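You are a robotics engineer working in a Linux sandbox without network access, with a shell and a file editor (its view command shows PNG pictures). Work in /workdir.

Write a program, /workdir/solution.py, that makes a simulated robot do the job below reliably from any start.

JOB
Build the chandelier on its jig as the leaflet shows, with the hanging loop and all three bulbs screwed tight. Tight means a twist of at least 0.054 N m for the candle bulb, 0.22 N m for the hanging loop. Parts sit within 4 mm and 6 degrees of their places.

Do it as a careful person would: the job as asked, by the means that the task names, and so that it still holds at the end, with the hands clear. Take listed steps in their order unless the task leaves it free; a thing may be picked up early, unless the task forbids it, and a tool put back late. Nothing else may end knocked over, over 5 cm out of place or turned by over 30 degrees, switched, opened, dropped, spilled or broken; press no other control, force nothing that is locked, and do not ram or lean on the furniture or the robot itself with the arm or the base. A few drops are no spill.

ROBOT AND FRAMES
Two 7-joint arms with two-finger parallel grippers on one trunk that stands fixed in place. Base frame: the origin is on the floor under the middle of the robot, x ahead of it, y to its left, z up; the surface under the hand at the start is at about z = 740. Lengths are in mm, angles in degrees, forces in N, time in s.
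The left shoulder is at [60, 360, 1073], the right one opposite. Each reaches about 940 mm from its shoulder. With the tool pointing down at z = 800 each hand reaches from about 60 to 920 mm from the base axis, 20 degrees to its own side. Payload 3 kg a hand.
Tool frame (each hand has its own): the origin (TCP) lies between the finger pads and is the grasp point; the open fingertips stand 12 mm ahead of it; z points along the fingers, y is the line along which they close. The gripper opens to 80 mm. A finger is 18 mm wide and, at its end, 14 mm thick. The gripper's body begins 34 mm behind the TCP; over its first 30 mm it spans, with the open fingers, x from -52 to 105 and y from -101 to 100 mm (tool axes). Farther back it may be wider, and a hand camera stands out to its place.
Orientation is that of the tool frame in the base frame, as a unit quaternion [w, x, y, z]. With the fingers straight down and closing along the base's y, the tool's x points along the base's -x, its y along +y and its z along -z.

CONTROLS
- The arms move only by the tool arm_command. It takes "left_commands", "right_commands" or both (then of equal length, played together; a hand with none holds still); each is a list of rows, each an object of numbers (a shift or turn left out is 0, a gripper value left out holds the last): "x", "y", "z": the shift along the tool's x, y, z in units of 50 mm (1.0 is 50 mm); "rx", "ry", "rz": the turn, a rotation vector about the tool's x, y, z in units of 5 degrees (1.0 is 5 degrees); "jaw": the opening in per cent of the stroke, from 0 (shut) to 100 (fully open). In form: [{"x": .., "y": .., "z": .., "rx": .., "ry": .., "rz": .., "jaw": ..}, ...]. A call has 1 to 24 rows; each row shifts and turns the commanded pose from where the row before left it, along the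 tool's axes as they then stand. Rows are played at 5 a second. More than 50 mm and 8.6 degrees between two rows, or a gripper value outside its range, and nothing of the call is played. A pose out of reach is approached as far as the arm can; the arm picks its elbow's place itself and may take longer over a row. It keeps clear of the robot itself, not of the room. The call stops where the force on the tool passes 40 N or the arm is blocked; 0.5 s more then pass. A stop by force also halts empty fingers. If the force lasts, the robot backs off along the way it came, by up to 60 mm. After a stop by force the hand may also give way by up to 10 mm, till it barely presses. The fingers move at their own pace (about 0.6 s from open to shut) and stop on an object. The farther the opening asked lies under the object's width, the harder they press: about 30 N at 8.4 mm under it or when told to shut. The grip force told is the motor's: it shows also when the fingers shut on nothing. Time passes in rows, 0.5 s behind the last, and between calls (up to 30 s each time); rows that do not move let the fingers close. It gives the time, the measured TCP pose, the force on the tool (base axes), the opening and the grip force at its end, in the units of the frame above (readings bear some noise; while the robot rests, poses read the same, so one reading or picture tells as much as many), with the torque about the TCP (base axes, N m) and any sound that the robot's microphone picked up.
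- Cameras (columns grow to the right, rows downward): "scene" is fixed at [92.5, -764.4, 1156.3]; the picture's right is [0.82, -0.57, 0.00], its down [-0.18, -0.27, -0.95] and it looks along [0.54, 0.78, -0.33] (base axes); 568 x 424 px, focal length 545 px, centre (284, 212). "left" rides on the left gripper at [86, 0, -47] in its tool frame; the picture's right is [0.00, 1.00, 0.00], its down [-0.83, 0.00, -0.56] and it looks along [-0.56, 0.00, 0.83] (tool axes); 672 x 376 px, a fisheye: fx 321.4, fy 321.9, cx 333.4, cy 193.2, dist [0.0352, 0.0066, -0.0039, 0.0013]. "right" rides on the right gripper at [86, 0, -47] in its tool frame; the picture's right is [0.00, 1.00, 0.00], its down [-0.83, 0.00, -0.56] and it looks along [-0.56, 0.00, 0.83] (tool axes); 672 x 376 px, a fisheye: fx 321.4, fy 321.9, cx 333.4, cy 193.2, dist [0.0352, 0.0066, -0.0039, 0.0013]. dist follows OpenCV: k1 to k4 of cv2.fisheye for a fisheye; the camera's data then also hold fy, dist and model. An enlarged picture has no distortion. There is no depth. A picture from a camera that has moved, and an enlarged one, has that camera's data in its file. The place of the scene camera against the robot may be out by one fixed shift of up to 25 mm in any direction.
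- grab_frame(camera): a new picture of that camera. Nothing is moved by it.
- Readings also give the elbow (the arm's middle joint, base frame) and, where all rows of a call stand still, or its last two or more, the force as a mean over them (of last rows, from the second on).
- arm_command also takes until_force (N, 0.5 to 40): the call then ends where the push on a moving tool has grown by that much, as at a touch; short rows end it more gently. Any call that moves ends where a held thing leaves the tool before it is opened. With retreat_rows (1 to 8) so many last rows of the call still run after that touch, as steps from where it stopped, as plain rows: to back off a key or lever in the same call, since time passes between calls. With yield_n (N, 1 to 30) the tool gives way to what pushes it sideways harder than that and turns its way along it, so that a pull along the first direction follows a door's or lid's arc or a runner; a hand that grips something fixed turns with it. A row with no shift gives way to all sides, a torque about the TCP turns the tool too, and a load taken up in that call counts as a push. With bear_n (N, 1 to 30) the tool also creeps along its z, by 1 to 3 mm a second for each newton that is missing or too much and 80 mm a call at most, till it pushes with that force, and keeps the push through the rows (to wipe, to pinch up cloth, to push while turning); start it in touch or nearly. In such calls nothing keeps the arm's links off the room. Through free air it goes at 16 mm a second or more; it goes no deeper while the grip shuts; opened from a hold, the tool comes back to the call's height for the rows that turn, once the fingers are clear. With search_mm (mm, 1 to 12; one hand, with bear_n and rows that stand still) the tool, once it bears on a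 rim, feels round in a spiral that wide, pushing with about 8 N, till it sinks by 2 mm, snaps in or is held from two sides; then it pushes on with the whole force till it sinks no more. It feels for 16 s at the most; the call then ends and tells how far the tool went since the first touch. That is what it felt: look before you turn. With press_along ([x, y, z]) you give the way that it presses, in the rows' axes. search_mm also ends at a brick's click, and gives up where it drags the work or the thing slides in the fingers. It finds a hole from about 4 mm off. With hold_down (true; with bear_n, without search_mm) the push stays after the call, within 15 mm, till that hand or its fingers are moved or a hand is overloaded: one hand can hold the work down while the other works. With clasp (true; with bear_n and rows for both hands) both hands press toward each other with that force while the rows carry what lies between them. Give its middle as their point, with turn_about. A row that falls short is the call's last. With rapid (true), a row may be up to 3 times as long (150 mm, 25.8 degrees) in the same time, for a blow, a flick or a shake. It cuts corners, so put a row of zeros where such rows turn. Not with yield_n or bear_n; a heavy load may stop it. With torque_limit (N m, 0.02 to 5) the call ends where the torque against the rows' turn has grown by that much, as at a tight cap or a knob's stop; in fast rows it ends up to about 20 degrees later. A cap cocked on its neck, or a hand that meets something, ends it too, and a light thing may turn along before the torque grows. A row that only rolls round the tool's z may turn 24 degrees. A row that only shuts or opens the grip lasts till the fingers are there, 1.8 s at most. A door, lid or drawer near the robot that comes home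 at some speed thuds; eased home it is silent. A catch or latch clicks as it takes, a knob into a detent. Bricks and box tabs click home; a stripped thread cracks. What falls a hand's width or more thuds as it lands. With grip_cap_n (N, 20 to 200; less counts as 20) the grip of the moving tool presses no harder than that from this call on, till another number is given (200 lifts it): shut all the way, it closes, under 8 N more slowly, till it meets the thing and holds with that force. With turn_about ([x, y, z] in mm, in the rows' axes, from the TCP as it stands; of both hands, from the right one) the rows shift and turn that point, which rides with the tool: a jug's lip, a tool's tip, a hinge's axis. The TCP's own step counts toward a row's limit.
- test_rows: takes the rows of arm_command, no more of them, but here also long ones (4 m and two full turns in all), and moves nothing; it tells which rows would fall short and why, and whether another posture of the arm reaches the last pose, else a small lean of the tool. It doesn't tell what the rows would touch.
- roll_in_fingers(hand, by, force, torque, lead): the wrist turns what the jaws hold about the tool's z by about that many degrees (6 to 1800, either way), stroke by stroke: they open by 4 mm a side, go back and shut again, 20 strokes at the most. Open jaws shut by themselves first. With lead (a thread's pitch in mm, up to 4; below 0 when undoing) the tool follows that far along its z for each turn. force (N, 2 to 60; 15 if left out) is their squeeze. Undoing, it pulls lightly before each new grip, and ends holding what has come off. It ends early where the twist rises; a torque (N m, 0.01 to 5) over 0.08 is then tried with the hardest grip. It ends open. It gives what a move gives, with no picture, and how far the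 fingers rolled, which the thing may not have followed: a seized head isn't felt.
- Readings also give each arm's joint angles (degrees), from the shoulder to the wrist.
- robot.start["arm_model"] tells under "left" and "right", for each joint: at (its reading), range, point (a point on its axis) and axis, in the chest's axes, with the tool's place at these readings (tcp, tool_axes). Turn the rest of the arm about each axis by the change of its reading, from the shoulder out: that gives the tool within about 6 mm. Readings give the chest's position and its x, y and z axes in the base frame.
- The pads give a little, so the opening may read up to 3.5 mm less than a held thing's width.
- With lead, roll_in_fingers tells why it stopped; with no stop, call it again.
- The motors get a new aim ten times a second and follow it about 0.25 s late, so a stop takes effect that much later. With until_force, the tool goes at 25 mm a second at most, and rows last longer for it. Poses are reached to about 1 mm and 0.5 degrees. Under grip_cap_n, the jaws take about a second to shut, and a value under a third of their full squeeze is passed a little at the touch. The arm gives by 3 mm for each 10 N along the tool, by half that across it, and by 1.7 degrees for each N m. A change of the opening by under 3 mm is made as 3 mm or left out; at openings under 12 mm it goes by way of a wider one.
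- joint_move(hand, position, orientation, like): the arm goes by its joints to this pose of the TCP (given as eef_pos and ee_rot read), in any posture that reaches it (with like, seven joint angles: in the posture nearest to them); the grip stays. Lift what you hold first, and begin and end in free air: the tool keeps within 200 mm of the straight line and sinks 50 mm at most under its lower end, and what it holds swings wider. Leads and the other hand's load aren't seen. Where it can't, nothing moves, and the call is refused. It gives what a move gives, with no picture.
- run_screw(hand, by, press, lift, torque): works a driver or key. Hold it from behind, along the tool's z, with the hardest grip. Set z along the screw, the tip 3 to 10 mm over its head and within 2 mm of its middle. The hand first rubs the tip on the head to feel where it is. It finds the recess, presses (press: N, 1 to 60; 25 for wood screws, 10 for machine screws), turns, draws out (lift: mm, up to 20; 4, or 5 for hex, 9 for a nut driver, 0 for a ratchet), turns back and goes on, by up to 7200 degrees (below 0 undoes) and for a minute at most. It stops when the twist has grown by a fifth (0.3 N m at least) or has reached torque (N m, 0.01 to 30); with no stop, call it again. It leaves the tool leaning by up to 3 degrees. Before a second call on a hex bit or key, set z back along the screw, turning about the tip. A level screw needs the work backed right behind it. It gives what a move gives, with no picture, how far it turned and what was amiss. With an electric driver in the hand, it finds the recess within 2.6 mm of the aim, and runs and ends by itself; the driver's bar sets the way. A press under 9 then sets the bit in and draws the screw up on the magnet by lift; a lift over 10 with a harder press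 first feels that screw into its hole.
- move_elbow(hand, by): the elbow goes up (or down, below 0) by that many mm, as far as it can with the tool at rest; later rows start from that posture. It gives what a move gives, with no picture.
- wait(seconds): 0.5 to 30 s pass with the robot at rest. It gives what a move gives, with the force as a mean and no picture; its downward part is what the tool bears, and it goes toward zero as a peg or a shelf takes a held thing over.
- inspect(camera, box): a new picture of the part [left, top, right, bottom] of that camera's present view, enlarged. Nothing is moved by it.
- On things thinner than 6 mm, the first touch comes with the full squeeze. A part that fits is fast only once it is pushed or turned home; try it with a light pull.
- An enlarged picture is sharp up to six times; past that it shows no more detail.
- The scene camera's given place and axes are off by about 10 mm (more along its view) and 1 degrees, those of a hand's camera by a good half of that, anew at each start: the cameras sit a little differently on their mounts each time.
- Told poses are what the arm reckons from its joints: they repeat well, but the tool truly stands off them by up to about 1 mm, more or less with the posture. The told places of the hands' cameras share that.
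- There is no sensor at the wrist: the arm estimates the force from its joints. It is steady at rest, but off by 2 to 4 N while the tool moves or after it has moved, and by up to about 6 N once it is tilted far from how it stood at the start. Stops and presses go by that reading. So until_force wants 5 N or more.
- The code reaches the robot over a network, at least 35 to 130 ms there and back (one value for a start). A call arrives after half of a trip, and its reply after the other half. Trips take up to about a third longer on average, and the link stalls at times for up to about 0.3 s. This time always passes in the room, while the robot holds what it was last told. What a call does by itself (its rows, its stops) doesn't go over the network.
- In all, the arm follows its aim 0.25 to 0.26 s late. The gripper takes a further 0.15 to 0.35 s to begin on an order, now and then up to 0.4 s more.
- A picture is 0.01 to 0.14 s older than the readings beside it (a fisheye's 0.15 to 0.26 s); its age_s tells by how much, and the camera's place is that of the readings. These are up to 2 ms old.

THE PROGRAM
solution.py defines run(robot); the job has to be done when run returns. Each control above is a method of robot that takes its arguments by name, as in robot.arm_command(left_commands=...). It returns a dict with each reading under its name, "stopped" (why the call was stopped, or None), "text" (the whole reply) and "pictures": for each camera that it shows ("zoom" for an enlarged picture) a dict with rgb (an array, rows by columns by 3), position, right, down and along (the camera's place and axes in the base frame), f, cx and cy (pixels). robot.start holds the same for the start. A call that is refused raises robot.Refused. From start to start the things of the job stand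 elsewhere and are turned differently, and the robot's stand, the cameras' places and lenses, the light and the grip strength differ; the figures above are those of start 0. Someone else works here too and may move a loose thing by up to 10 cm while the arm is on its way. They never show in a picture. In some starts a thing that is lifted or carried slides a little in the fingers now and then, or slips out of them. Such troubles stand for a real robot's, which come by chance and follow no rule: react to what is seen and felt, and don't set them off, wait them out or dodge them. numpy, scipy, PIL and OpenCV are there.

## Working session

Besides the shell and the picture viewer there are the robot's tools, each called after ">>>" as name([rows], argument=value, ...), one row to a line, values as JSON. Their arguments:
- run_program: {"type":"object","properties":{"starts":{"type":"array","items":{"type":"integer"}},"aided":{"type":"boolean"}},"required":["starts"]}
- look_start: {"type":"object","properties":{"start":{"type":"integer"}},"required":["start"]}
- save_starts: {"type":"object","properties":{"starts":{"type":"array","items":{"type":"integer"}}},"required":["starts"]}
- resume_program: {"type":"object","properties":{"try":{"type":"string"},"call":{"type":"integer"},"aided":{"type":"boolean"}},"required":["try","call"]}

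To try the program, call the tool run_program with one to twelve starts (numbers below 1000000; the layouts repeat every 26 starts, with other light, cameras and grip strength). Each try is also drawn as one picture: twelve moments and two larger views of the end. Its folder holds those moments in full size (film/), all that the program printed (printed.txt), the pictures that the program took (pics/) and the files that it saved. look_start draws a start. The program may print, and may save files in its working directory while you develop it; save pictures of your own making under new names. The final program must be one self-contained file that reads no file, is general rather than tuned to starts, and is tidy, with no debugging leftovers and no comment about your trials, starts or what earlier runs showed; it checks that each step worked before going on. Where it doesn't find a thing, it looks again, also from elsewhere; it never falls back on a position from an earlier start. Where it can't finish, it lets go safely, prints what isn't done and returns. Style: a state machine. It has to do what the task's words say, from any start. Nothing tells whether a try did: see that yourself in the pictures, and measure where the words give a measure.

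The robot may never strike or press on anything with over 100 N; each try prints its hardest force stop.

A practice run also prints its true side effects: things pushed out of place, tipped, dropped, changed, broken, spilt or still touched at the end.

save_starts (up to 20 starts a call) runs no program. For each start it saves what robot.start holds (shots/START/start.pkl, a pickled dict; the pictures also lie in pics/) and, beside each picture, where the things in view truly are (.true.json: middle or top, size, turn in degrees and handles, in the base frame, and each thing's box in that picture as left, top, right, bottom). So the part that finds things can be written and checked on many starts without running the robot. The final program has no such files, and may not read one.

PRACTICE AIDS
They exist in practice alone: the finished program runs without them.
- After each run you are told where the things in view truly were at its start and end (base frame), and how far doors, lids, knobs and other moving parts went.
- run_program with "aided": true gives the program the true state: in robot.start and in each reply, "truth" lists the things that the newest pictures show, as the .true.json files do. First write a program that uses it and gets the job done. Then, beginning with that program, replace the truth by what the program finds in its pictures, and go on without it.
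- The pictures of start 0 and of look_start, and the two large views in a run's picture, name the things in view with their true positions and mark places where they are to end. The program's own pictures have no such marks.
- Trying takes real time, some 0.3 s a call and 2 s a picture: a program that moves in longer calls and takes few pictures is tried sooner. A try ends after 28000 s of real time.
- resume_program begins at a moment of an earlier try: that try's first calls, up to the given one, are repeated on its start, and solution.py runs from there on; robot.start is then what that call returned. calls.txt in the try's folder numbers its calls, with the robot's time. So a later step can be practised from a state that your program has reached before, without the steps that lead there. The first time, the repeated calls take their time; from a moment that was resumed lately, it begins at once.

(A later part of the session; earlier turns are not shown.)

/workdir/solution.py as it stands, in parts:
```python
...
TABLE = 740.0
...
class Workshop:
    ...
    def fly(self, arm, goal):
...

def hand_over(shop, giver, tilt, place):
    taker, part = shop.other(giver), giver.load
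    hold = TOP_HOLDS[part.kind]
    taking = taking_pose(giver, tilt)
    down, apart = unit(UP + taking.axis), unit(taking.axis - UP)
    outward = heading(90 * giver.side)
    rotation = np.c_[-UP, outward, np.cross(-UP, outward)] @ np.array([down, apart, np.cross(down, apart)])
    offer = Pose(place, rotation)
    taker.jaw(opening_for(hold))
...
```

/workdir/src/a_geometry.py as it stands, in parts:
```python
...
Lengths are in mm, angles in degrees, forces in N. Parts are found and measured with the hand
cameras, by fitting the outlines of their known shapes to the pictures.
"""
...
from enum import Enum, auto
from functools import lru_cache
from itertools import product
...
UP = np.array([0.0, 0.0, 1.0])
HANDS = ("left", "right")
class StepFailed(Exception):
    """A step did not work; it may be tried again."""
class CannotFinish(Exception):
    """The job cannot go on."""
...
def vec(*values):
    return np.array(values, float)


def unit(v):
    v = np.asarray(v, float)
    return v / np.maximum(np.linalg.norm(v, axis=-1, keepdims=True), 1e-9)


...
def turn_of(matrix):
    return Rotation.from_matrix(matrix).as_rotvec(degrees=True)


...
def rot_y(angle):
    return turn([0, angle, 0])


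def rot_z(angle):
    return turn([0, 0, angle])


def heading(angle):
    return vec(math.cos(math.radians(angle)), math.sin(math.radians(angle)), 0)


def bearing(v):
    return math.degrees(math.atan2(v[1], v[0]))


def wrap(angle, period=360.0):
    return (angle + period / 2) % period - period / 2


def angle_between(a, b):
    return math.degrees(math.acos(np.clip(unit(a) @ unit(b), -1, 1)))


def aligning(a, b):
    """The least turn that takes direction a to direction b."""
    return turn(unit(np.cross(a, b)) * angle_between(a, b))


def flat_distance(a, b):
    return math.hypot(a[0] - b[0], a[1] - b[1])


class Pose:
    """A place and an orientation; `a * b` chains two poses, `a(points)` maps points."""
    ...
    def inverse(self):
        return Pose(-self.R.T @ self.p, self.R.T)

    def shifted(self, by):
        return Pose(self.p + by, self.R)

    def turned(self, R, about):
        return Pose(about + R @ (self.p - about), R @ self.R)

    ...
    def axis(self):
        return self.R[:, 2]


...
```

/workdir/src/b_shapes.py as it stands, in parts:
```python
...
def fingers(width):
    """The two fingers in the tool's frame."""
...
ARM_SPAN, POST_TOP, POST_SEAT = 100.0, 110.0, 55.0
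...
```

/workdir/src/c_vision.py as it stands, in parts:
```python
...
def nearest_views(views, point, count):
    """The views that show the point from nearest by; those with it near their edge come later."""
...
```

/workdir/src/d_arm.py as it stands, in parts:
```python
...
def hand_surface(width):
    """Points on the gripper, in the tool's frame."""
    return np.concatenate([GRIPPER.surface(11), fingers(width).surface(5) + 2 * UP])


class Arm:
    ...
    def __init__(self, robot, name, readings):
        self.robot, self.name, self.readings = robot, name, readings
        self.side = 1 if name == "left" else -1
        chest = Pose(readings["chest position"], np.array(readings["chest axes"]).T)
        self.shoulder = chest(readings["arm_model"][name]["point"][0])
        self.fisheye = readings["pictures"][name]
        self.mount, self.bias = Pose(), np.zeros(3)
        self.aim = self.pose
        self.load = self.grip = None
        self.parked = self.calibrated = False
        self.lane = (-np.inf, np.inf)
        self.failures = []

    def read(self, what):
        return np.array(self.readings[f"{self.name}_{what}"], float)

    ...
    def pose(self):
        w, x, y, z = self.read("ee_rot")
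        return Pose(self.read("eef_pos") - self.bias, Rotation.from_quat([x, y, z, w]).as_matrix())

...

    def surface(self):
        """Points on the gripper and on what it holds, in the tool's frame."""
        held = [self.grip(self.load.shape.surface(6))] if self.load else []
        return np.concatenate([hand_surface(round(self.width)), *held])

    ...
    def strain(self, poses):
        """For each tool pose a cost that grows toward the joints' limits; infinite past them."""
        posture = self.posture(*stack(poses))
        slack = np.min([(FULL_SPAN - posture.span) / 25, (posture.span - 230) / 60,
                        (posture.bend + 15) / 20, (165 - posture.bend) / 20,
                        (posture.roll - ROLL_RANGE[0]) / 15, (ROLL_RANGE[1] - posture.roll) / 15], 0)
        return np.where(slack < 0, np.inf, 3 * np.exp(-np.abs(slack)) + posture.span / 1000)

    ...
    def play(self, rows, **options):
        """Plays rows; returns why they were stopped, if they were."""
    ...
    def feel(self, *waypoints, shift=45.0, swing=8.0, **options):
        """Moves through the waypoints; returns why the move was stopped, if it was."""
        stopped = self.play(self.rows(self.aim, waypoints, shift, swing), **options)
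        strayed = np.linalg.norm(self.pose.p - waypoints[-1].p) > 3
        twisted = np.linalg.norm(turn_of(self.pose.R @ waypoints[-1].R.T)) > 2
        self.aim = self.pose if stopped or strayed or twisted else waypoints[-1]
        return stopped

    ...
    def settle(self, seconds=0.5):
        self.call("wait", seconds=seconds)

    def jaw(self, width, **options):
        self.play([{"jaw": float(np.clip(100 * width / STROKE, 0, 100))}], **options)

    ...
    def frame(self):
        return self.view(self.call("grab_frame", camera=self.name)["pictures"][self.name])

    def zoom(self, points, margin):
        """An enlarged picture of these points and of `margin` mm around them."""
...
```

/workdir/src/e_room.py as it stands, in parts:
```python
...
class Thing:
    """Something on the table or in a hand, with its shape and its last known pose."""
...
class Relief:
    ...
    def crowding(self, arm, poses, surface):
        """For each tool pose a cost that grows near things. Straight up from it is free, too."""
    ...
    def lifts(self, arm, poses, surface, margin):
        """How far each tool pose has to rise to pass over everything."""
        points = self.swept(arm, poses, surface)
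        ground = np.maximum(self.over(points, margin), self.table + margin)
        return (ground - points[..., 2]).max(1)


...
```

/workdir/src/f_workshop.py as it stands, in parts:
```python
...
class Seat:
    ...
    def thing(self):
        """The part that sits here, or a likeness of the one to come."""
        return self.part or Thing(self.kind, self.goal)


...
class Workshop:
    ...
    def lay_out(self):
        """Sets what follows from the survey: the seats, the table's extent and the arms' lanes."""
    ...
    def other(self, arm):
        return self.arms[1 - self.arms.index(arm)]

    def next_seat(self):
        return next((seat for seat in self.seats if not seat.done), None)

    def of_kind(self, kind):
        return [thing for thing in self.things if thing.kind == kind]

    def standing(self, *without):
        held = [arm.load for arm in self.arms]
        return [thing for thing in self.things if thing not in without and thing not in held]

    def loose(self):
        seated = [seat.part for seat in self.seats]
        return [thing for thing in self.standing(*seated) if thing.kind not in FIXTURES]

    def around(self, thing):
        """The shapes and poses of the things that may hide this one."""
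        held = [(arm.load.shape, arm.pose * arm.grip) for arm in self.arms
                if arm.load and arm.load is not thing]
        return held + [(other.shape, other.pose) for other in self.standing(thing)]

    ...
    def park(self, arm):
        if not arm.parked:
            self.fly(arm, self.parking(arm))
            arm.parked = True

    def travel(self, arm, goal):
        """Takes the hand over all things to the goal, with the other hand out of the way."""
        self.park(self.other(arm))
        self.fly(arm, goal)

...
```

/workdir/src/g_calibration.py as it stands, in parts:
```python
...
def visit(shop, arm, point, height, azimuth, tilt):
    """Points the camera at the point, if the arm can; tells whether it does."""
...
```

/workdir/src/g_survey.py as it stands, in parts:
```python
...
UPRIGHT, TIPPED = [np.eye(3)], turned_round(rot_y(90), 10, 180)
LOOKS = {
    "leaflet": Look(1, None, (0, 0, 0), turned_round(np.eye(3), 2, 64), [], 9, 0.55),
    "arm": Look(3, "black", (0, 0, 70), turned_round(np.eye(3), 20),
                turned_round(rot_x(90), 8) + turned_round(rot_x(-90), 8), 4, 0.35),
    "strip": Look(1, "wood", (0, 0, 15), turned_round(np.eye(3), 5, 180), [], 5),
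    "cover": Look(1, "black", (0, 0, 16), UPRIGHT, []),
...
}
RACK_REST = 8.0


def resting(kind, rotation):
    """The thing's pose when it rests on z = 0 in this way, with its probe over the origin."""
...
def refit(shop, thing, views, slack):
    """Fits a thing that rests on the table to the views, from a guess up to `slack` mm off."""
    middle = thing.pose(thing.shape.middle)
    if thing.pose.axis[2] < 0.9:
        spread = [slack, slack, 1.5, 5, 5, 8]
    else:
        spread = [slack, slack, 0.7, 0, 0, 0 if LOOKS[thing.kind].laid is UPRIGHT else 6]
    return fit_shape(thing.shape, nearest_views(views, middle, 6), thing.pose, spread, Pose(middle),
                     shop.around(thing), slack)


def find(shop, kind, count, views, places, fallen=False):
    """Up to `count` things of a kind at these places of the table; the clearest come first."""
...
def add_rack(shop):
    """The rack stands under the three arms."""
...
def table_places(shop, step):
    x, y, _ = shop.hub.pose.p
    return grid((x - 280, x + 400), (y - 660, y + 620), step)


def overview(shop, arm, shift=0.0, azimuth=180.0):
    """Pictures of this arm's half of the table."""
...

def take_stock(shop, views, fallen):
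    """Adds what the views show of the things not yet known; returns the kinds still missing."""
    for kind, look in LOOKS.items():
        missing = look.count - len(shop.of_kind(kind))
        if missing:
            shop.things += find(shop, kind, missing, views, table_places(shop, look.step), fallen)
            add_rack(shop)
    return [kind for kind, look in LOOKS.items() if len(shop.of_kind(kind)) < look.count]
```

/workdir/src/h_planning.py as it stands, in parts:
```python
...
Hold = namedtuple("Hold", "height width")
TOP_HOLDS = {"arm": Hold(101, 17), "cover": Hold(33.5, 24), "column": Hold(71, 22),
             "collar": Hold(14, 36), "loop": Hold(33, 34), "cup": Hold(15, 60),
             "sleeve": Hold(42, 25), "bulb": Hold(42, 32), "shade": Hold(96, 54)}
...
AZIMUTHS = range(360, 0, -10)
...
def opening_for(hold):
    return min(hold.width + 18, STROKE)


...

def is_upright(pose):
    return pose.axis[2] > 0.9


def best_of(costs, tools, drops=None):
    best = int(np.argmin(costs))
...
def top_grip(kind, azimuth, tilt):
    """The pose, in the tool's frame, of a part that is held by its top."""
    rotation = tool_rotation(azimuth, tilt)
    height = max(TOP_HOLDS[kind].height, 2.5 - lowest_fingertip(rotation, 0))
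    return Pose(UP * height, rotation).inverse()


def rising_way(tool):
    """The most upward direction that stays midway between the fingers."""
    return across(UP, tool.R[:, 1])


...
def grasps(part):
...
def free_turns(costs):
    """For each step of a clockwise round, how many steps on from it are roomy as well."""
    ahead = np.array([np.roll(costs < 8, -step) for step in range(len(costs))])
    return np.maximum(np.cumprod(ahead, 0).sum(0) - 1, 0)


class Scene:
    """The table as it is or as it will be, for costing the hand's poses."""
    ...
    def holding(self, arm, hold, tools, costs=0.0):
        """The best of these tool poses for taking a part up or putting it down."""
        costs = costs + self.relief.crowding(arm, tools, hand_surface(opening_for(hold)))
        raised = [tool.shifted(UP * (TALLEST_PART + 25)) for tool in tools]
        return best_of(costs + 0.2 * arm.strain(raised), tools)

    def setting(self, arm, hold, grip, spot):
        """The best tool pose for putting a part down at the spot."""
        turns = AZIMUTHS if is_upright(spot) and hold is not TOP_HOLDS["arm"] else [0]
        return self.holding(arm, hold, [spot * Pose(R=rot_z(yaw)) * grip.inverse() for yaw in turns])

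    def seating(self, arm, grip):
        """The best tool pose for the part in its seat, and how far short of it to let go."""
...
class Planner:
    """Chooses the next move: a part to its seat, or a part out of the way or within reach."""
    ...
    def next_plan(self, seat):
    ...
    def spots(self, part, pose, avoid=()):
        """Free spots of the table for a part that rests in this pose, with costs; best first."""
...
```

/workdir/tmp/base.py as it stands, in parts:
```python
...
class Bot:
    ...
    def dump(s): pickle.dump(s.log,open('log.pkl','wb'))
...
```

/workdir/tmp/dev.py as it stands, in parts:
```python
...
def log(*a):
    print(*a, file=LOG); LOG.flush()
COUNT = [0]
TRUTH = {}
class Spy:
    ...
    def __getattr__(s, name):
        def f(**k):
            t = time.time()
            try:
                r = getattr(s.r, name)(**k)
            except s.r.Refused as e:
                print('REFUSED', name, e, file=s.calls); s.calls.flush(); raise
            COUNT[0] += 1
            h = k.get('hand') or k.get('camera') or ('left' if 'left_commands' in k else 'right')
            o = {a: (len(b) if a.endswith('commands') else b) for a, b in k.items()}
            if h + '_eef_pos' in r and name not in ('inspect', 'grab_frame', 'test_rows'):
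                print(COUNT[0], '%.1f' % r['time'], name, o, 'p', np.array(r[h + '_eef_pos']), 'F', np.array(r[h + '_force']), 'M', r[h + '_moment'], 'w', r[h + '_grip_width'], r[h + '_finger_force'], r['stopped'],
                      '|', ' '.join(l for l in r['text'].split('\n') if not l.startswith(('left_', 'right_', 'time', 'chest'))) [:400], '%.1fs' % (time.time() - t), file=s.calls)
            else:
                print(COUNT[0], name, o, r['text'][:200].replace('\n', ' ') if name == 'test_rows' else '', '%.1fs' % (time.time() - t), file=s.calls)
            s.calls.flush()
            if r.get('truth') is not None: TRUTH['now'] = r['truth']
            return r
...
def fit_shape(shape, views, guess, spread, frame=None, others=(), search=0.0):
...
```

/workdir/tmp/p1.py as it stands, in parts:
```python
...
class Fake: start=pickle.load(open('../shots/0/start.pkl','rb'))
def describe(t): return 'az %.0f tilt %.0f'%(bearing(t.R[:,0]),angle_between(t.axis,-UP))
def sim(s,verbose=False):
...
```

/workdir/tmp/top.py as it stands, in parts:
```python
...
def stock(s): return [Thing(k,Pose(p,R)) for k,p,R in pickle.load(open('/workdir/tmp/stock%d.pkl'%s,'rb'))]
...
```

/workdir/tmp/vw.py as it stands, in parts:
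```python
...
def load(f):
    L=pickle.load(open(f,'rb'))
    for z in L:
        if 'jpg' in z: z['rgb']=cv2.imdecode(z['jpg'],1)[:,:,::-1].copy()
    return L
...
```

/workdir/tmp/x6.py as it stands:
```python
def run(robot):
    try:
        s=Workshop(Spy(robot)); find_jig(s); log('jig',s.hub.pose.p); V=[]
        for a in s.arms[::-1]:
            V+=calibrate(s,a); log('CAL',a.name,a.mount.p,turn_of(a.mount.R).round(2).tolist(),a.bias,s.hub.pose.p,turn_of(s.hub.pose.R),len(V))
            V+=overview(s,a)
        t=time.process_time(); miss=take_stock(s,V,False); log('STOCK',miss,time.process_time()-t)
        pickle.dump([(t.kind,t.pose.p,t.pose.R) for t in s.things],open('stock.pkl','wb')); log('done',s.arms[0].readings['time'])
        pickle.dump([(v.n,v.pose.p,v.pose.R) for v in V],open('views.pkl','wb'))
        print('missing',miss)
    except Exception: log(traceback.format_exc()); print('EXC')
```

```bash
cd /workdir; cat > src/i_handling.py <<'E'
# ---------------------------------------------------------------------------------------------
# Handling parts
# ---------------------------------------------------------------------------------------------

SEEN = 0.35
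HOVER = 32.0


class PartLost(StepFailed):
    """A part is not where it was thought to be."""

    def __init__(self, part):
        super().__init__(f"the {part.kind} is not where it should be")
        self.part = part


def sight(shop, arm, thing, spread, search, points=None):
    """Measures a thing anew, in an enlarged picture of it or of some of its points."""
    points = thing.surface(8) if points is None else points
    view = arm.zoom(points, 6 + search)
    return fit_shape(thing.shape, [view], thing.pose, spread, Pose(points.mean(0)),
                     shop.around(thing), search)


def sight_loose(shop, arm, part):
    if is_upright(part.pose):
        spread = [4, 4, 0.7, 0, 0, 2 if part.kind in TURNED_PARTS else 0]
    else:
        spread = [4, 4, 1, 5, 5, 8]
    fit = sight(shop, arm, part, spread, 8)
    if fit.score < SEEN:
        raise PartLost(part)
    part.pose = fit.pose


def check_grip(shop, arm):
    """Measures how the part sits in the fingers; it may have slid."""
    part = arm.load
    if not arm.holds():
        raise StepFailed(f"the {part.kind} has slipped out")
    part.pose = arm.pose * arm.grip
    view = arm.zoom(part.surface(8), 12)
    twist = 3 if part.kind in TURNED_PARTS or angle_between(part.pose.axis, arm.pose.axis) < 125 else 0
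    firm, slid = (fit_shape(part.shape, [view], part.pose, spread, arm.pose, shop.around(part), search)
                  for spread, search in (([1.5, 0.7, 1, 1, 2, twist], 3), ([4, 0.7, 6, 2, 8, twist], 9)))
    fit = slid if slid.score > firm.score + 0.05 else firm
    if fit.score > 0.25:
        part.pose, arm.grip = fit.pose, arm.pose.inverse() * fit.pose


def home_in(arm, tool, way, distances):
    """Nears the tool pose in steps that each take out the error of the last."""
    for distance in distances:
        error = tool.shifted(way * distance) * arm.pose.inverse()
        if arm.feel(error * arm.aim, shift=12):
            raise StepFailed("the hand met something")


def close_on(arm, part, hold, tool, way):
    """Goes the last way to the tool pose, feeling for anything in between, and grips the part."""
    if arm.feel(arm.aim.shifted(tool.p - arm.pose.p), shift=5, until_force=8):
        if (arm.pose.p - tool.p) @ way > 2:
            raise StepFailed(f"the fingers met something on the way to the {part.kind}")
        arm.feel(arm.aim.shifted(way))
    arm.jaw(0)
    if abs(arm.width + 1 - hold.width) > 4.5:
        arm.jaw(opening_for(hold))
        raise PartLost(part)
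    arm.take(part)
    arm.grip.p[1] -= arm.grip(UP * hold.height)[1]


def fetch(shop, plan):
    arm, part, hold = plan.arm, plan.part, plan.hold
    arm.jaw(opening_for(hold))
    above = part.surface(8)[:, 2].max() + HOVER - plan.tool.p[2]
    shop.travel(arm, plan.tool.shifted(UP * above))
    before = part.pose
    sight_loose(shop, arm, part)
    centre = before(UP * hold.height)
    swing = turn_of(part.pose.R @ before.R.T)[2]
    tool = plan.tool.turned(rot_z(swing), centre).shifted((part.pose(UP * hold.height) - centre) * (1, 1, 0))
    if not np.isfinite(Scene(shop, shop.standing(part)).holding(arm, hold, [tool]).cost):
        raise StepFailed(f"there is no room for the hand at the {part.kind}")
    way = rising_way(tool)
    home_in(arm, tool, way, [above - 4, above - 10])
    close_on(arm, part, hold, tool, way)
    arm.move(arm.aim.shifted(UP * 35), shift=12)
    check_grip(shop, arm)


def let_go(shop, arm, part, width):
    """Opens the fingers and lifts them above the part and whatever it sits on."""
    arm.jaw(width)
    arm.load = arm.grip = None
    top = max(thing.surface(8)[:, 2].max() for thing in shop.standing()
              if flat_distance(thing.pose.p, part.pose.p) < 6)
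    clear = arm.aim.shifted(rising_way(arm.aim) * 20)
    clear = Pose((*clear.p[:2], max(top + HOVER, clear.p[2])), clear.R)
    arm.move(arm.aim.shifted(rising_way(arm.aim) * 20), clear, clear, shift=15)


def put_down(shop, arm, hold, spots):
    """Sets the held part down at the first of the spots that the hand can get to."""
    part, scene = arm.load, Scene(shop, shop.standing())
    choices = (scene.setting(arm, hold, arm.grip, spot.shifted(UP * 4)) for spot in spots)
    tool = next((choice.tool for choice in choices if np.isfinite(choice.cost)), None)
    if tool is None:
        raise StepFailed(f"there is no room to put the {part.kind} down")
    shop.travel(arm, tool.shifted(UP * 25))
    check_grip(shop, arm)
    arm.move(tool.shifted(UP * 10), shift=8)
    arm.feel(tool.shifted(-UP * 9), shift=2, until_force=5)
    held = arm.pose * arm.grip
    part.pose = resting(part.kind, nearest_rest(part.kind, held.R)).shifted(
        vec(*held(LOOKS[part.kind].probe)[:2], TABLE))
    let_go(shop, arm, part, opening_for(hold))
    sight_loose(shop, arm, part)


def meeting_pose(shop, giver, taking):
    """Where the giver offers the part: both hands lean toward each other, low over the table."""
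    taker, relief = shop.other(giver), Scene(shop, shop.standing()).relief
    down, apart = unit(UP + taking.axis), unit(taking.axis - UP)
    outward = heading(90 * giver.side)
    rotation = np.c_[-UP, outward, np.cross(-UP, outward)] @ np.array([down, apart, np.cross(down, apart)])
    places = [shop.hub.pose.p + place for place in product((-200, -150), (-150, -75, 0, 75, 150),
                                                          (110, 150, 190, 240, 300))]
    offers = [Pose(place, rot_y(pitch) @ rotation) for place, pitch in product(places, (0, -15))]
    costs = np.array([(offer.p[2] - TABLE) / 25 for offer in offers])
    for back in (0, 100):
        costs += relief.crowding(giver, [offer * Pose(-UP * back) for offer in offers], giver.surface())
        costs += relief.crowding(taker, [offer * taking * Pose(-UP * back) for offer in offers],
                                 taker.surface())
    if not np.isfinite(costs.min()):
        raise StepFailed("there is no room for the hands to meet")
    return offers[int(np.argmin(costs))]


def hand_over(shop, giver, grip):
    """The other hand takes the held part by its top, in this grip."""
    taker, part = shop.other(giver), giver.load
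    hold = TOP_HOLDS[part.kind]

    def taking():
        roll = 0 if part.kind in TURNED_PARTS else bearing(giver.grip.R[2])
        return giver.grip * Pose(R=rot_z(roll)) * grip.inverse()

    shop.park(taker)
    taker.jaw(opening_for(hold))
    shop.travel(giver, meeting_pose(shop, giver, taking()))
    check_grip(shop, giver)
    tool, back = giver.pose * taking(), part.pose.axis
    shop.fly(taker, tool.shifted(back * 100))
    taker.move(tool.shifted(back * 60), tool.shifted(back * 60), shift=20)
    view = taker.zoom(part.surface(8), 10)
    fit = fit_shape(part.shape, [view], part.pose, [2, 2, 2, 2, 2, 2], giver.pose,
                    [(fingers(giver.width), giver.pose)], 5)
    if fit.score < SEEN:
        raise StepFailed(f"the {taker.name} camera does not see the {part.kind}")
    part.pose, giver.grip = fit.pose, giver.pose.inverse() * fit.pose
    tool = giver.pose * taking()
    home_in(taker, tool, back, [48, 40])
    try:
        close_on(taker, part, hold, tool, back)
    except StepFailed as failure:
        taker.move(tool.shifted(back * 60), shift=15)
        raise StepFailed(f"the {taker.name} hand did not get the {part.kind}") from failure
    giver.jaw(giver.width + 16)
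    giver.load = giver.grip = None
    giver.move(giver.aim * Pose(-UP * 40), giver.aim * Pose(-UP * 100), shift=20)
    check_grip(shop, taker)


def holding_at(arm, goal):
    """The tool pose, nearest to the present one, that has the held part at the goal."""
    if arm.load.kind != "arm":
        now = arm.pose * arm.grip
        goal = Pose(goal.p, aligning(now.axis, goal.axis) @ now.R)
    return goal * arm.grip.inverse()


def sight_host(shop, arm, seat, tool):
    """Hovers over the seat, a wide part held off to one side, and measures what it goes on."""
    host, aside = seat.base, SIGHT_OFFSETS.get(seat.kind, 0)
    hover = tool.shifted(UP * (seat.depth + 22) - aside * heading(bearing(tool.R[:, 0])))
    lift = Scene(shop, shop.standing()).relief.lifts(arm, [hover], arm.surface(), 9)[0]
    shop.travel(arm, hover.shifted(UP * max(lift, 0)))
    check_grip(shop, arm)
    points = host.surface(5)
    if seat.kind != "shade":
        mouth = seat.goal((-ARM_SPAN, 0, 35) if seat.kind == "arm" else UP * seat.depth)
        points = points[np.linalg.norm(points - mouth, axis=1) < (70 if seat.kind == "arm" else 45)]
    fit = sight(shop, arm, host, [2, 2, 0.5, 0.3, 0.3, 1 if seat.kind == "arm" else 0], 3, points)
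    if fit.score > SEEN:
        host.pose = fit.pose
    arm.move(Pose((*holding_at(arm, seat.goal).p[:2], arm.aim.p[2]), arm.aim.R), shift=20)


def insert(shop, arm, seat):
    """Slides the held part on to its seat, as far as the hand can follow it."""
    choice = Scene(shop, shop.standing(), seat).seating(arm, arm.grip)
    if not np.isfinite(choice.cost):
        raise StepFailed(f"the {arm.name} hand cannot bring the {seat.kind} to its seat")
    arm.trying = choice.tool
    sight_host(shop, arm, seat, choice.tool)
    tool, way = holding_at(arm, seat.goal), seat.goal.axis

    def left():
        return (arm.pose.p - tool.p) @ way

    home_in(arm, tool, way, [seat.depth + gap for gap in (14, 8, 3)])
    lowest = choice.drop if choice.drop else -3
    for _ in range(3):
        end = arm.aim.shifted(-way * (left() - lowest))
        arm.feel(arm.aim.shifted(-way * min(10, left() - lowest)), end, shift=2.5, until_force=5)
        if left() > choice.drop + 2.5 and (left() > seat.depth - 5 or seat.kind == "arm"):
            arm.play([{}] * 2, bear_n=5, search_mm=3, press_along=list(-way @ arm.pose.R))
            arm.aim = arm.pose
        if not arm.holds():
            raise StepFailed(f"the {seat.kind} has slipped out")
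        if left() < choice.drop + 2.5:
            break
    if left() > max(choice.drop + 2.5, seat.depth - 25):
        raise StepFailed(f"the {seat.kind} does not go on")
    arm.load.pose = Pose(seat.goal.p, (arm.pose * arm.grip).R)


def check_seated(shop, arm, seat, part):
    """Makes sure that the part is down on its seat; a part that is stuck higher up is found."""
    goal = seat.goal.shifted(-seat.goal.axis * seat.thread)
    part.pose = Pose(goal.p, aligning(part.pose.axis, goal.axis) @ part.pose.R)
    spread = [1, 1, 3, 1, 1, 2 if part.kind in TURNED_PARTS else 0]
    fit = sight(shop, arm, part, spread, 5)
    if fit.score > SEEN and np.linalg.norm(fit.pose.p - goal.p) < 3.5:
        part.pose = fit.pose
        return
    heights = np.arange(0, seat.depth + seat.thread + 6, 6)
    view = arm.zoom(np.concatenate([part.surface(8), part.surface(8) + UP * heights[-1]]), 8)
    fit = max((fit_shape(part.shape, [view], part.pose.shifted(UP * height), spread, None,
                         shop.around(part), 4) for height in heights), key=lambda fit: fit.score)
    if fit.score < SEEN + 0.1:
        raise PartLost(part)
    part.pose = fit.pose
    if np.linalg.norm(fit.pose.p - goal.p) > 3.5:
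        raise StepFailed(f"the {part.kind} is not down on its seat")
E
cat > src/j_screwing.py <<'E'
# ---------------------------------------------------------------------------------------------
# Screwing
# ---------------------------------------------------------------------------------------------

# A thread: its pitch, the twist (N m) to reach, degrees for each row, and where to grip the part.
Thread = namedtuple("Thread", "pitch twist swing hold opening")
THREADS = {"bulb": Thread(2.5, 0.17, 8, Hold(42, 32), 48), "loop": Thread(1.5, 0.36, 5, Hold(44, 6), 46)}


class Crank:
    """Turns a part on its thread, stroke by stroke, within the sweep that the hand has room for.

    The hand starts at the sweep's beginning, with the part in its fingers or between them.
    """

    def __init__(self, shop, arm, seat):
        self.arm, self.seat, self.part, self.thread = arm, seat, seat.part, THREADS[seat.kind]
        self.rotation, self.angle, self.turned = arm.aim.R, 0.0, 0.0
        tools = [arm.aim.turned(rot_z(azimuth), self.part.pose.p) for azimuth in AZIMUTHS]
        costs = Scene(shop, shop.standing(), seat).around.crowding(arm, tools, hand_surface(50))
        self.sweep = 10.0 * free_turns(np.r_[0, costs[1:]])[0]
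        if self.sweep < 20:
            raise StepFailed(f"there is no room to turn the {seat.kind}")

    def turn(self, angle, **options):
        """Turns the gripped part clockwise, following the thread; returns why it was stopped."""
        arm, start = self.arm, self.arm.aim
        steps = np.linspace(0, angle, math.ceil(angle / self.thread.swing - 0.01) + 1)[1:]
        poses = [start.turned(rot_z(-step), self.part.pose.p).shifted(-UP * self.thread.pitch * step / 360)
                 for step in steps]
        before = bearing(arm.pose.R[:, 0])
        stopped = arm.feel(*poses, swing=8.5, **options)
        angle -= wrap(angle - (before - bearing(arm.pose.R[:, 0])))
        self.angle, self.turned = self.angle + angle, self.turned + angle
        sunk = min(self.thread.pitch * self.turned / 360, self.seat.thread)
        self.part.pose = Pose((*self.part.pose.p[:2], self.seat.goal.p[2] - sunk),
                              rot_z(-angle) @ self.part.pose.R)
        if stopped and "torque" not in stopped:
            raise StepFailed(f"the {self.part.kind} could not be turned: {stopped}")
        return stopped

    def twist(self):
        return self.arm.read("moment")[2]

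    def stroke(self, most):
        """One stroke; tells whether the part has come tight in it."""
        end = min(self.sweep, self.angle + most)
        while end - self.angle > 4 and self.twist() < self.thread.twist:
            if self.turn(min(end - self.angle, 24 * self.thread.swing), torque_limit=0.25):
                for _ in range(8):
                    if self.twist() < self.thread.twist:
                        self.turn(1.5)
        return self.twist() >= self.thread.twist

    def regrip(self):
        """Opens, turns back and grips again: a bulb anywhere, the loop by its flat sides."""
        arm, hold = self.arm, self.thread.hold
        arm.jaw(self.thread.opening)
        arm.load = arm.grip = None
        start = 0.0
        if self.part.kind == "loop":
            start = (bearing(self.rotation[:, 1]) - bearing(self.part.pose.R[:, 0])) % 180
        centre = self.part.pose(UP * hold.height)
        angles = np.linspace(self.angle, start, math.ceil(abs(self.angle - start) / 8) + 2)
        arm.move(*(Pose(centre, rot_z(-angle) @ self.rotation) for angle in angles), swing=8.5)
        home_in(arm, arm.aim, UP, [0])
        self.angle = start
        arm.jaw(0)
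        if abs(arm.width + 1 - hold.width) > 4.5:
            raise StepFailed(f"the fingers did not get the {self.part.kind}")
        arm.feel(arm.aim.shifted(-UP * 0.5))


def reach_round(shop, seat):
    """Brings an open hand round a part that stands on its thread; returns that arm."""
    scene, thread = Scene(shop, shop.standing(), seat), THREADS[seat.kind]
    choice, arm = min(((scene.seating(arm, top_grip(seat.kind, 0, tilt)), arm)
                       for arm, tilt in product(shop.arms, (0, 10))), key=lambda pair: pair[0].cost)
    if not np.isfinite(choice.cost):
        raise CannotFinish(f"no hand can turn the {seat.kind}")
    arm.trying = choice.tool
    arm.jaw(thread.opening)
    shop.travel(arm, choice.tool.shifted(UP * 55))
    fit = sight(shop, arm, seat.part, [1, 1, 4, 2, 2, 10 if seat.kind == "loop" else 0], 8)
    if fit.score < SEEN:
        raise PartLost(seat.part)
    seat.part.pose = fit.pose
    if arm.feel(Pose(fit.pose(UP * thread.hold.height), choice.tool.R), shift=5, until_force=8):
        raise StepFailed(f"the fingers met something on the way to the {seat.kind}")
    return arm


def screw_tight(shop, seat):
    """Screws the part down on its seat until it is tight; returns the arm that did it."""
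    thread = THREADS[seat.kind]
    arm = next((arm for arm in shop.arms if arm.load), None) or reach_round(shop, seat)
    try:
        crank = Crank(shop, arm, seat)
        if arm.load:
            arm.feel(arm.aim.shifted(-UP))
            crank.stroke(120)
        while crank.turned < 360 * (1.5 * seat.thread / thread.pitch + 1):
            crank.regrip()
            if crank.stroke(360):
                return arm
        raise StepFailed(f"the {seat.kind} does not come tight")
    finally:
        let_go(shop, arm, seat.part, thread.opening)
E
cat > src/k_machine.py <<'E'
# ---------------------------------------------------------------------------------------------
# The job
# ---------------------------------------------------------------------------------------------

class State(Enum):
    FIND_JIG = auto()
    CALIBRATE = auto()
    SURVEY = auto()
    PLAN = auto()
    FETCH = auto()
    HAND_OVER = auto()
    PUT_ASIDE = auto()
    INSERT = auto()
    SCREW = auto()
    RECOVER = auto()
    PUT_BACK = auto()
    SEARCH = auto()
    FINISH = auto()
    GIVE_UP = auto()
    END = auto()


class Builder:
    """The state machine. Each state is the method of its name, which returns the next state."""
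    SURVEYS = ((0, 180), (60, 150), (-60, 210))
    MOST_FAILURES, MOST_TRIES = 12, 3

    def __init__(self, robot):
        self.robot = robot
        self.shop = Workshop(robot)
        self.planner = Planner(self.shop)
        self.views = []
        self.seat = self.move = self.origin = self.lost = self.failed = self.trouble = None
        self.failures = self.tries = self.surveys = 0

    def run(self):
        state = State.FIND_JIG
        while state is not State.END:
            try:
                state = getattr(self, state.name.lower())()
            except (StepFailed, self.robot.Refused) as failure:
                self.failed, self.trouble = state, failure
                self.failures += 1
                state = State.RECOVER if self.failures < self.MOST_FAILURES else State.GIVE_UP
            except CannotFinish as reason:
                self.trouble, state = reason, State.GIVE_UP

    def holder(self):
        return next((arm for arm in self.shop.arms if arm.load), None)

    def find_jig(self):
        find_jig(self.shop)
        return State.CALIBRATE

    def calibrate(self):
        for arm in self.shop.arms[::-1]:
            if not arm.calibrated:
                self.views += calibrate(self.shop, arm)
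                self.views += overview(self.shop, arm, *self.SURVEYS[0])
        return State.SURVEY

    def survey(self):
        """Finds all parts that are not known; each further round looks from other places."""
        shop = self.shop
        if not self.views:
            for arm in shop.arms:
                self.views += overview(shop, arm, *self.SURVEYS[self.surveys])
        missing = take_stock(shop, self.views, bool(shop.seats or self.surveys))
        self.views, self.surveys = [], self.surveys + 1
        if missing and self.surveys < len(self.SURVEYS):
            return State.SURVEY
        if missing := [kind for kind in missing if kind not in FIXTURES]:
            raise CannotFinish("not found: " + ", ".join(missing))
        if not shop.seats:
            shop.lay_out()
        self.surveys = 0
        return State.PLAN

    def plan(self):
        self.seat, self.tries = self.shop.next_seat(), 0
        if self.seat is None:
            return State.FINISH
        if self.seat.part:
            return State.SCREW
        self.move = self.planner.next_plan(self.seat)
        return State.FETCH

    def fetch(self):
        move = self.move
        move.arm.trying, self.origin = move.tool, move.part.pose
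        fetch(self.shop, move)
        move.arm.trying = None
        return self.onward()

    def onward(self):
        if self.move.spot:
            return State.PUT_ASIDE
        return State.INSERT if self.holder() is self.move.placer else State.HAND_OVER

    def hand_over(self):
        hand_over(self.shop, self.move.arm, self.move.grip)
        return State.INSERT

    def put_aside(self):
        put_down(self.shop, self.move.arm, self.move.hold, [self.move.spot])
        return State.PLAN

    def insert(self):
        arm, part, seat = self.move.placer, self.move.part, self.seat
        insert(self.shop, arm, seat)
        if seat.thread:
            seat.part = part
            return State.SCREW
        let_go(self.shop, arm, part, opening_for(TOP_HOLDS[part.kind]))
        return self.confirm(arm, part)

    def screw(self):
        return self.confirm(screw_tight(self.shop, self.seat), self.seat.part)

    def confirm(self, arm, part):
        check_seated(self.shop, arm, self.seat, part)
        self.seat.part, self.seat.done = part, True
        arm.trying, self.failures = None, 0
        return State.PLAN

    def recover(self):
        """After a failed step: sees what the hands still hold, and where to go on from."""
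        shop = self.shop
        shop.arms[0].settle()
        if isinstance(self.trouble, PartLost):
            self.lost = self.trouble.part
        for arm in shop.arms:
            arm.aim = arm.pose
            if arm.load and not arm.holds():
                self.lost, arm.load.pose = arm.load, arm.pose * arm.grip
                arm.load = arm.grip = None
            if arm.trying and not self.lost:
                arm.failures.append(arm.trying)
            arm.trying = None
        if self.lost:
            return State.SEARCH
        if self.holder():
            self.tries += 1
            return self.onward() if self.tries < self.MOST_TRIES else State.PUT_BACK
        if self.failed in (State.FIND_JIG, State.CALIBRATE, State.SURVEY):
            return self.failed
        return State.PLAN

    def put_back(self):
        shop, arm = self.shop, self.holder()
        part, hold, origin = arm.load, self.move.hold, self.origin
        if arm is not self.move.arm:
            hold, origin = TOP_HOLDS[part.kind], Pose((*origin.p[:2], TABLE))
        put_down(shop, arm, hold, [origin] + [spot for _, spot in self.planner.spots(part, origin)])
        return State.PLAN

    def search(self):
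        """Looks for a lost part: on its seat, then round where it was last, then everywhere."""
        shop, part, seat = self.shop, self.lost, self.seat
        place = vec(*part.pose(part.shape.middle)[:2], TABLE)
        if part in shop.things:
            shop.things.remove(part)
        if seat.part is part:
            seat.part = None
        views = look_round(shop, place)
        self.lost = None
        if part.kind == seat.kind and (found := find_on_seat(shop, seat, views)):
            shop.things.append(found)
            if np.linalg.norm(found.pose.p - seat.goal.p) < 3.5:
                seat.part, seat.done = found, not seat.thread
        check_neighbours(shop, views, place)
        missing = take_stock(shop, views, True, place)
        return State.SURVEY if set(missing) - set(FIXTURES) else State.PLAN

    def finish(self):
        for arm in self.shop.arms:
            self.shop.park(arm)
        print("The chandelier is built.")
        return State.END

    def give_up(self):
        steps = [self.put_back] if self.holder() else []
        for step in steps + [partial(self.shop.park, arm) for arm in self.shop.arms]:
            try:
                step()
            except (StepFailed, self.robot.Refused) as failure:
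                print(f"While stopping: {failure}.")
        undone = [seat.kind for seat in self.shop.seats if not seat.done] or ["everything"]
        print(f"Stopped: {self.trouble}. Not done: {', '.join(undone)}.")
        return State.END


def run(robot):
    Builder(robot).run()
E
python3 - <<'E'
p='/workdir/src/a_geometry.py'; s=open(p).read()
s=s.replace("import lru_cache","import lru_cache, partial"); open(p,'w').write(s)
p='/workdir/src/i_handling.py'; s=open(p).read()
s=s.replace('''HOVER = 32.0
''','''HOVER = 32.0
SIGHT_OFFSETS = {"cover": 60, "cup": 35}
'''); open(p,'w').write(s)
p='/workdir/src/d_arm.py'; s=open(p).read()
s=s.replace("        self.load = self.grip = None\n","        self.load = self.grip = self.held_width = None\n")
s=s.replace("        self.failures = []\n","        self.trying, self.failures = None, []\n")
s=s.replace('''    def surface(self):''','''    def take(self, part):
        self.load, self.grip, self.held_width = part, self.pose.inverse() * part.pose, self.width

    def holds(self):
        return self.width > max(self.held_width - 8, 0.5 * self.held_width)

    def surface(self):''')
open(p,'w').write(s)
p='/workdir/src/g_survey.py'; s=open(p).read()
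s=s.replace('''RACK_REST = 8.0
''','''TURNED_PARTS = ("arm", "loop")
RACK_REST = 8.0


def is_upright(pose):
    return pose.axis[2] > 0.9


def nearest_rest(kind, rotation):
    """The way of resting that a part which is put down like this comes to."""
    yaws = (bearing(rotation[:, 0]), bearing(rotation[:, 2]))
    rests = [rot_z(yaws[0])] if rotation[2, 2] > 0.9 else []
    rests += [rot_z(yaws[1] - bearing(rest[:, 2])) @ rest
              for rest in LOOKS[kind].laid + LOOKS[kind].fallen if rest[2, 2] < 0.9]
    return max(rests, key=lambda rest: (rest * rotation).sum(), default=rot_z(yaws[0]))
''')
s=s.replace("    if thing.pose.axis[2] < 0.9:","    if not is_upright(thing.pose):").replace("0 if LOOKS[thing.kind].laid is UPRIGHT else 6]","0 if LOOKS[thing.kind].laid is UPRIGHT else 6]")
a=s.index("def take_stock")
s=s[:a]+'''def look_round(shop, place):
    """Pictures of a place of the table from several sides, by the nearer arm if it can."""
    frames = []
    for arm in sorted(shop.arms, key=lambda arm: flat_distance(arm.shoulder, place)):
        for azimuth in (180, 110, 250, 50, 310):
            if len(frames) < 4 and visit(shop, arm, place, 230, azimuth, 15):
                frames.append(arm.frame())
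    return frames


def check_neighbours(shop, views, place):
    """Measures the loose parts near a place anew, and forgets those that are no longer there."""
    for part in shop.loose():
        if flat_distance(part.pose.p, place) < 150:
            fit = refit(shop, part, views, 4)
            if fit.score > LOOKS[part.kind].sure:
                part.pose = fit.pose
            elif fit.score:
                shop.things.remove(part)


def find_on_seat(shop, seat, views):
    """A part that has dropped on to its seat, or part of the way, if the views show one."""
    likeness = Thing(seat.kind, seat.goal)
    near = nearest_views(views, likeness.pose(likeness.shape.middle), 4)
    fit = max((fit_shape(likeness.shape, near, seat.goal.shifted(UP * height), [1, 1, 3, 2, 2, 2],
                         None, shop.around(likeness)) for height in np.arange(0, seat.depth + 3, 6)),
              key=lambda fit: fit.score)
    return Thing(seat.kind, fit.pose) if fit.score > 0.5 else None


def take_stock(shop, views, fallen, near=None):
    """Adds what the views show of the things not yet known; returns the kinds still missing."""
    for kind, look in LOOKS.items():
        missing = look.count - len(shop.of_kind(kind))
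        if missing and (near is None or kind not in FIXTURES):
            places = table_places(shop, look.step)
            if near is not None:
                places = places[np.linalg.norm(places - near, axis=1) < 220]
            shop.things += find(shop, kind, missing, views, places, fallen)
            add_rack(shop)
            shop.arms[0].settle()
    return [kind for kind, look in LOOKS.items() if len(shop.of_kind(kind)) < look.count]
'''
open(p,'w').write(s)
p='/workdir/src/h_planning.py'; s=open(p).read()
s=s.replace('''def is_upright(pose):
    return pose.axis[2] > 0.9


''',''); open(p,'w').write(s)
E
cat > tmp/full.py <<'E'
def _state(self):
    s=self.shop
    return dict(things=[(t.kind,t.pose.p,t.pose.R) for t in s.things],seats=[(s.things.index(x.part) if x.part in s.things else None,x.done) for x in s.seats],
      arms=[((a.mount.p,a.mount.R),a.bias,a.parked,a.lane) for a in s.arms],area=s.area.points if s.area else None,call=COUNT[0]+BASE[0],start={k:v for k,v in START.items()})
BASE=[0]; START={}
def _wrap(name):
    f=getattr(Builder,name)
    def g(self):
        rd=self.shop.arms[0].readings
        if name=='plan':
            pickle.dump(_state(self),open('st%04d.pkl'%(COUNT[0]+BASE[0]),'wb'))
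        log('##',name,'call',COUNT[0]+BASE[0],'t',rd['time'],self.seat.kind if self.seat else '',('TROUBLE: %s'%self.trouble)[:260] if name in('recover','give_up') else '')
        if name=='recover': print('R',COUNT[0]+BASE[0],self.failed.name,self.seat.kind if self.seat else '',str(self.trouble)[:60])
        r=f(self)
        if name=='plan' and r is State.FETCH:
            p=self.move; log('   PLAN',p.part.kind,p.part.pose.p,p.arm.name,'az %.0f tilt %.0f'%(bearing(p.tool.R[:,0]),angle_between(p.tool.axis,-UP)),p.hold,p.placer.name,p.spot.p if p.spot else 'seat','%.1f'%p.cost)
        if name=='calibrate':
            for a in self.shop.arms: log('CAL',a.name,a.mount.p,turn_of(a.mount.R).round(2).tolist(),a.bias,self.shop.hub.pose.p)
        if name=='survey' and not os.path.exists('stock.pkl'): pickle.dump([(t.kind,t.pose.p,t.pose.R) for t in self.shop.things],open('stock.pkl','wb'))
        if name in('insert','screw','fetch','hand_over','put_aside'): tr(self.move.part.kind if self.move else self.seat.kind)
        return r
    setattr(Builder,name,g)
for _s in State:
    if _s is not State.END: _wrap(_s.name.lower())
def tr(name):
    t=TRUTH.get('now') or []
    t=t['things'] if isinstance(t,dict) else t
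    if t: log('   truth',[(x['centre'],x['yaw'],x['tilt']) for x in t if name in x['name']])
def run(robot):
    spy=Spy(robot); st=None
    if 'arm_model' not in robot.start or 'left' not in robot.start.get('pictures',{}) or robot.start['time']>0:
        st=pickle.load(open(open('/workdir/tmp/resume.txt').read().strip(),'rb'))
        spy.start=dict(robot.start,**st['start']); BASE[0]=COUNT[0]=st['call']; BASE[0]=0
    START.update(arm_model=spy.start['arm_model'],pictures={h:dict(spy.start['pictures'][h],rgb=np.zeros((376,672,0),np.uint8)) for h in HANDS})
    b=Builder(spy); s=b.shop
    try:
        if st:
            s.things=[Thing(k,Pose(p,R)) for k,p,R in st['things']]; s.hub=s.of_kind('hub')[0]; s.lay_out(); s.area=Delaunay(st['area'])
            for x,(i,d) in zip(s.seats,st['seats']): x.part,x.done=(None if i is None else s.things[i]),d
            for a,(m,bias,parked,lane) in zip(s.arms,st['arms']): a.mount,a.bias,a.parked,a.lane,a.calibrated=Pose(*m),bias,parked,lane,True; a.aim=a.pose
            b.find_jig=lambda:State.PLAN
        b.run()
        log('## END',s.arms[0].readings['time'],time.process_time())
    except Exception: log(traceback.format_exc()); print('EXC')
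E
python3 build.py dev.py full.py; cd tmp; python3 p1.py 0 | tail -1; cat > p2.py <<'E'
from p1 import *
for s in (0,2,7,10,16,21):
    shop=Workshop(Fake); shop.things=stock(s); shop.hub=shop.of_kind('hub')[0]; shop.lay_out()
    for seat in shop.seats[:15]:
        p=[t for t in shop.loose() if t.kind==seat.kind][0]; p.pose=seat.goal; seat.part=p
    b=shop.loose()[[t.kind for t in shop.loose()].index('bulb')]
    for g in shop.arms:
        tool=grasps(b)[0].tools[0]; g.load=b; g.grip=tool.inverse()*b.pose; g.readings[g.name+'_grip_width']=10; g.readings[shop.other(g).name+'_grip_width']=50
        t=time.time(); o=meeting_pose(shop,g,g.grip*top_grip('bulb',0,10).inverse()); print(s,g.name,o.p,o.axis,o.R[:,0],g.strain([o]),time.time()-t); g.load=None
E
python3 p2.py
```

```text
2278 lines
0 OK 12s worst 2 (loopR0:12) (shadeL0:11) armL:2 armL:3 armL:2 covR45:12 colR10:7 colR:2 looR:3 cupL10:4 cupL10:4 cupL10:4 sleL:2 sleL:3 sleL20:4 bulR:4 bulR:6 bulR12:9 shaL:1 shaL:1 shaR20:11
0 left [409.52 199.76 850.  ] [-0.   -0.68 -0.74] [-0.    0.74 -0.68] [1.06] 0.24225640296936035
0 right [409.52 124.76 850.  ] [-0.    0.68 -0.74] [ 0.   -0.74 -0.68] [0.9] 0.21880888938903809
2 left [410.5 100.1 850. ] [-0.   -0.67 -0.74] [ 0.    0.74 -0.67] [0.77] 0.20970988273620605
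2 right [410.5  25.1 850. ] [-0.    0.67 -0.74] [-0.   -0.74 -0.67] [0.75] 0.1766500473022461
7 left [359.96  49.89 850.  ] [-0.   -0.67 -0.74] [ 0.    0.74 -0.67] [0.83] 0.16568613052368164
7 right [359.96 -25.11 850.  ] [-0.    0.67 -0.74] [-0.   -0.74 -0.67] [0.74] 0.17079401016235352
10 left [510.   24.8 850. ] [-0.   -0.69 -0.73] [ 0.    0.73 -0.69] [0.69] 0.2159593105316162
10 right [510.  -50.2 850. ] [-0.    0.69 -0.73] [-0.   -0.73 -0.69] [0.67] 0.18334221839904785
16 left [460.32  99.51 850.  ] [-0.   -0.68 -0.74] [-0.    0.74 -0.68] [0.61] 0.17880558967590332
16 right [460.32  24.51 850.  ] [-0.    0.68 -0.74] [ 0.   -0.74 -0.68] [0.75] 0.1828315258026123
21 left [309.15  -0.09 850.  ] [-0.   -0.68 -0.74] [ 0.    0.74 -0.68] [0.8] 0.13847804069519043
21 right [309.15  -0.09 890.  ] [-0.    0.68 -0.74] [-0.   -0.74 -0.68] [0.9] 0.12646484375
```

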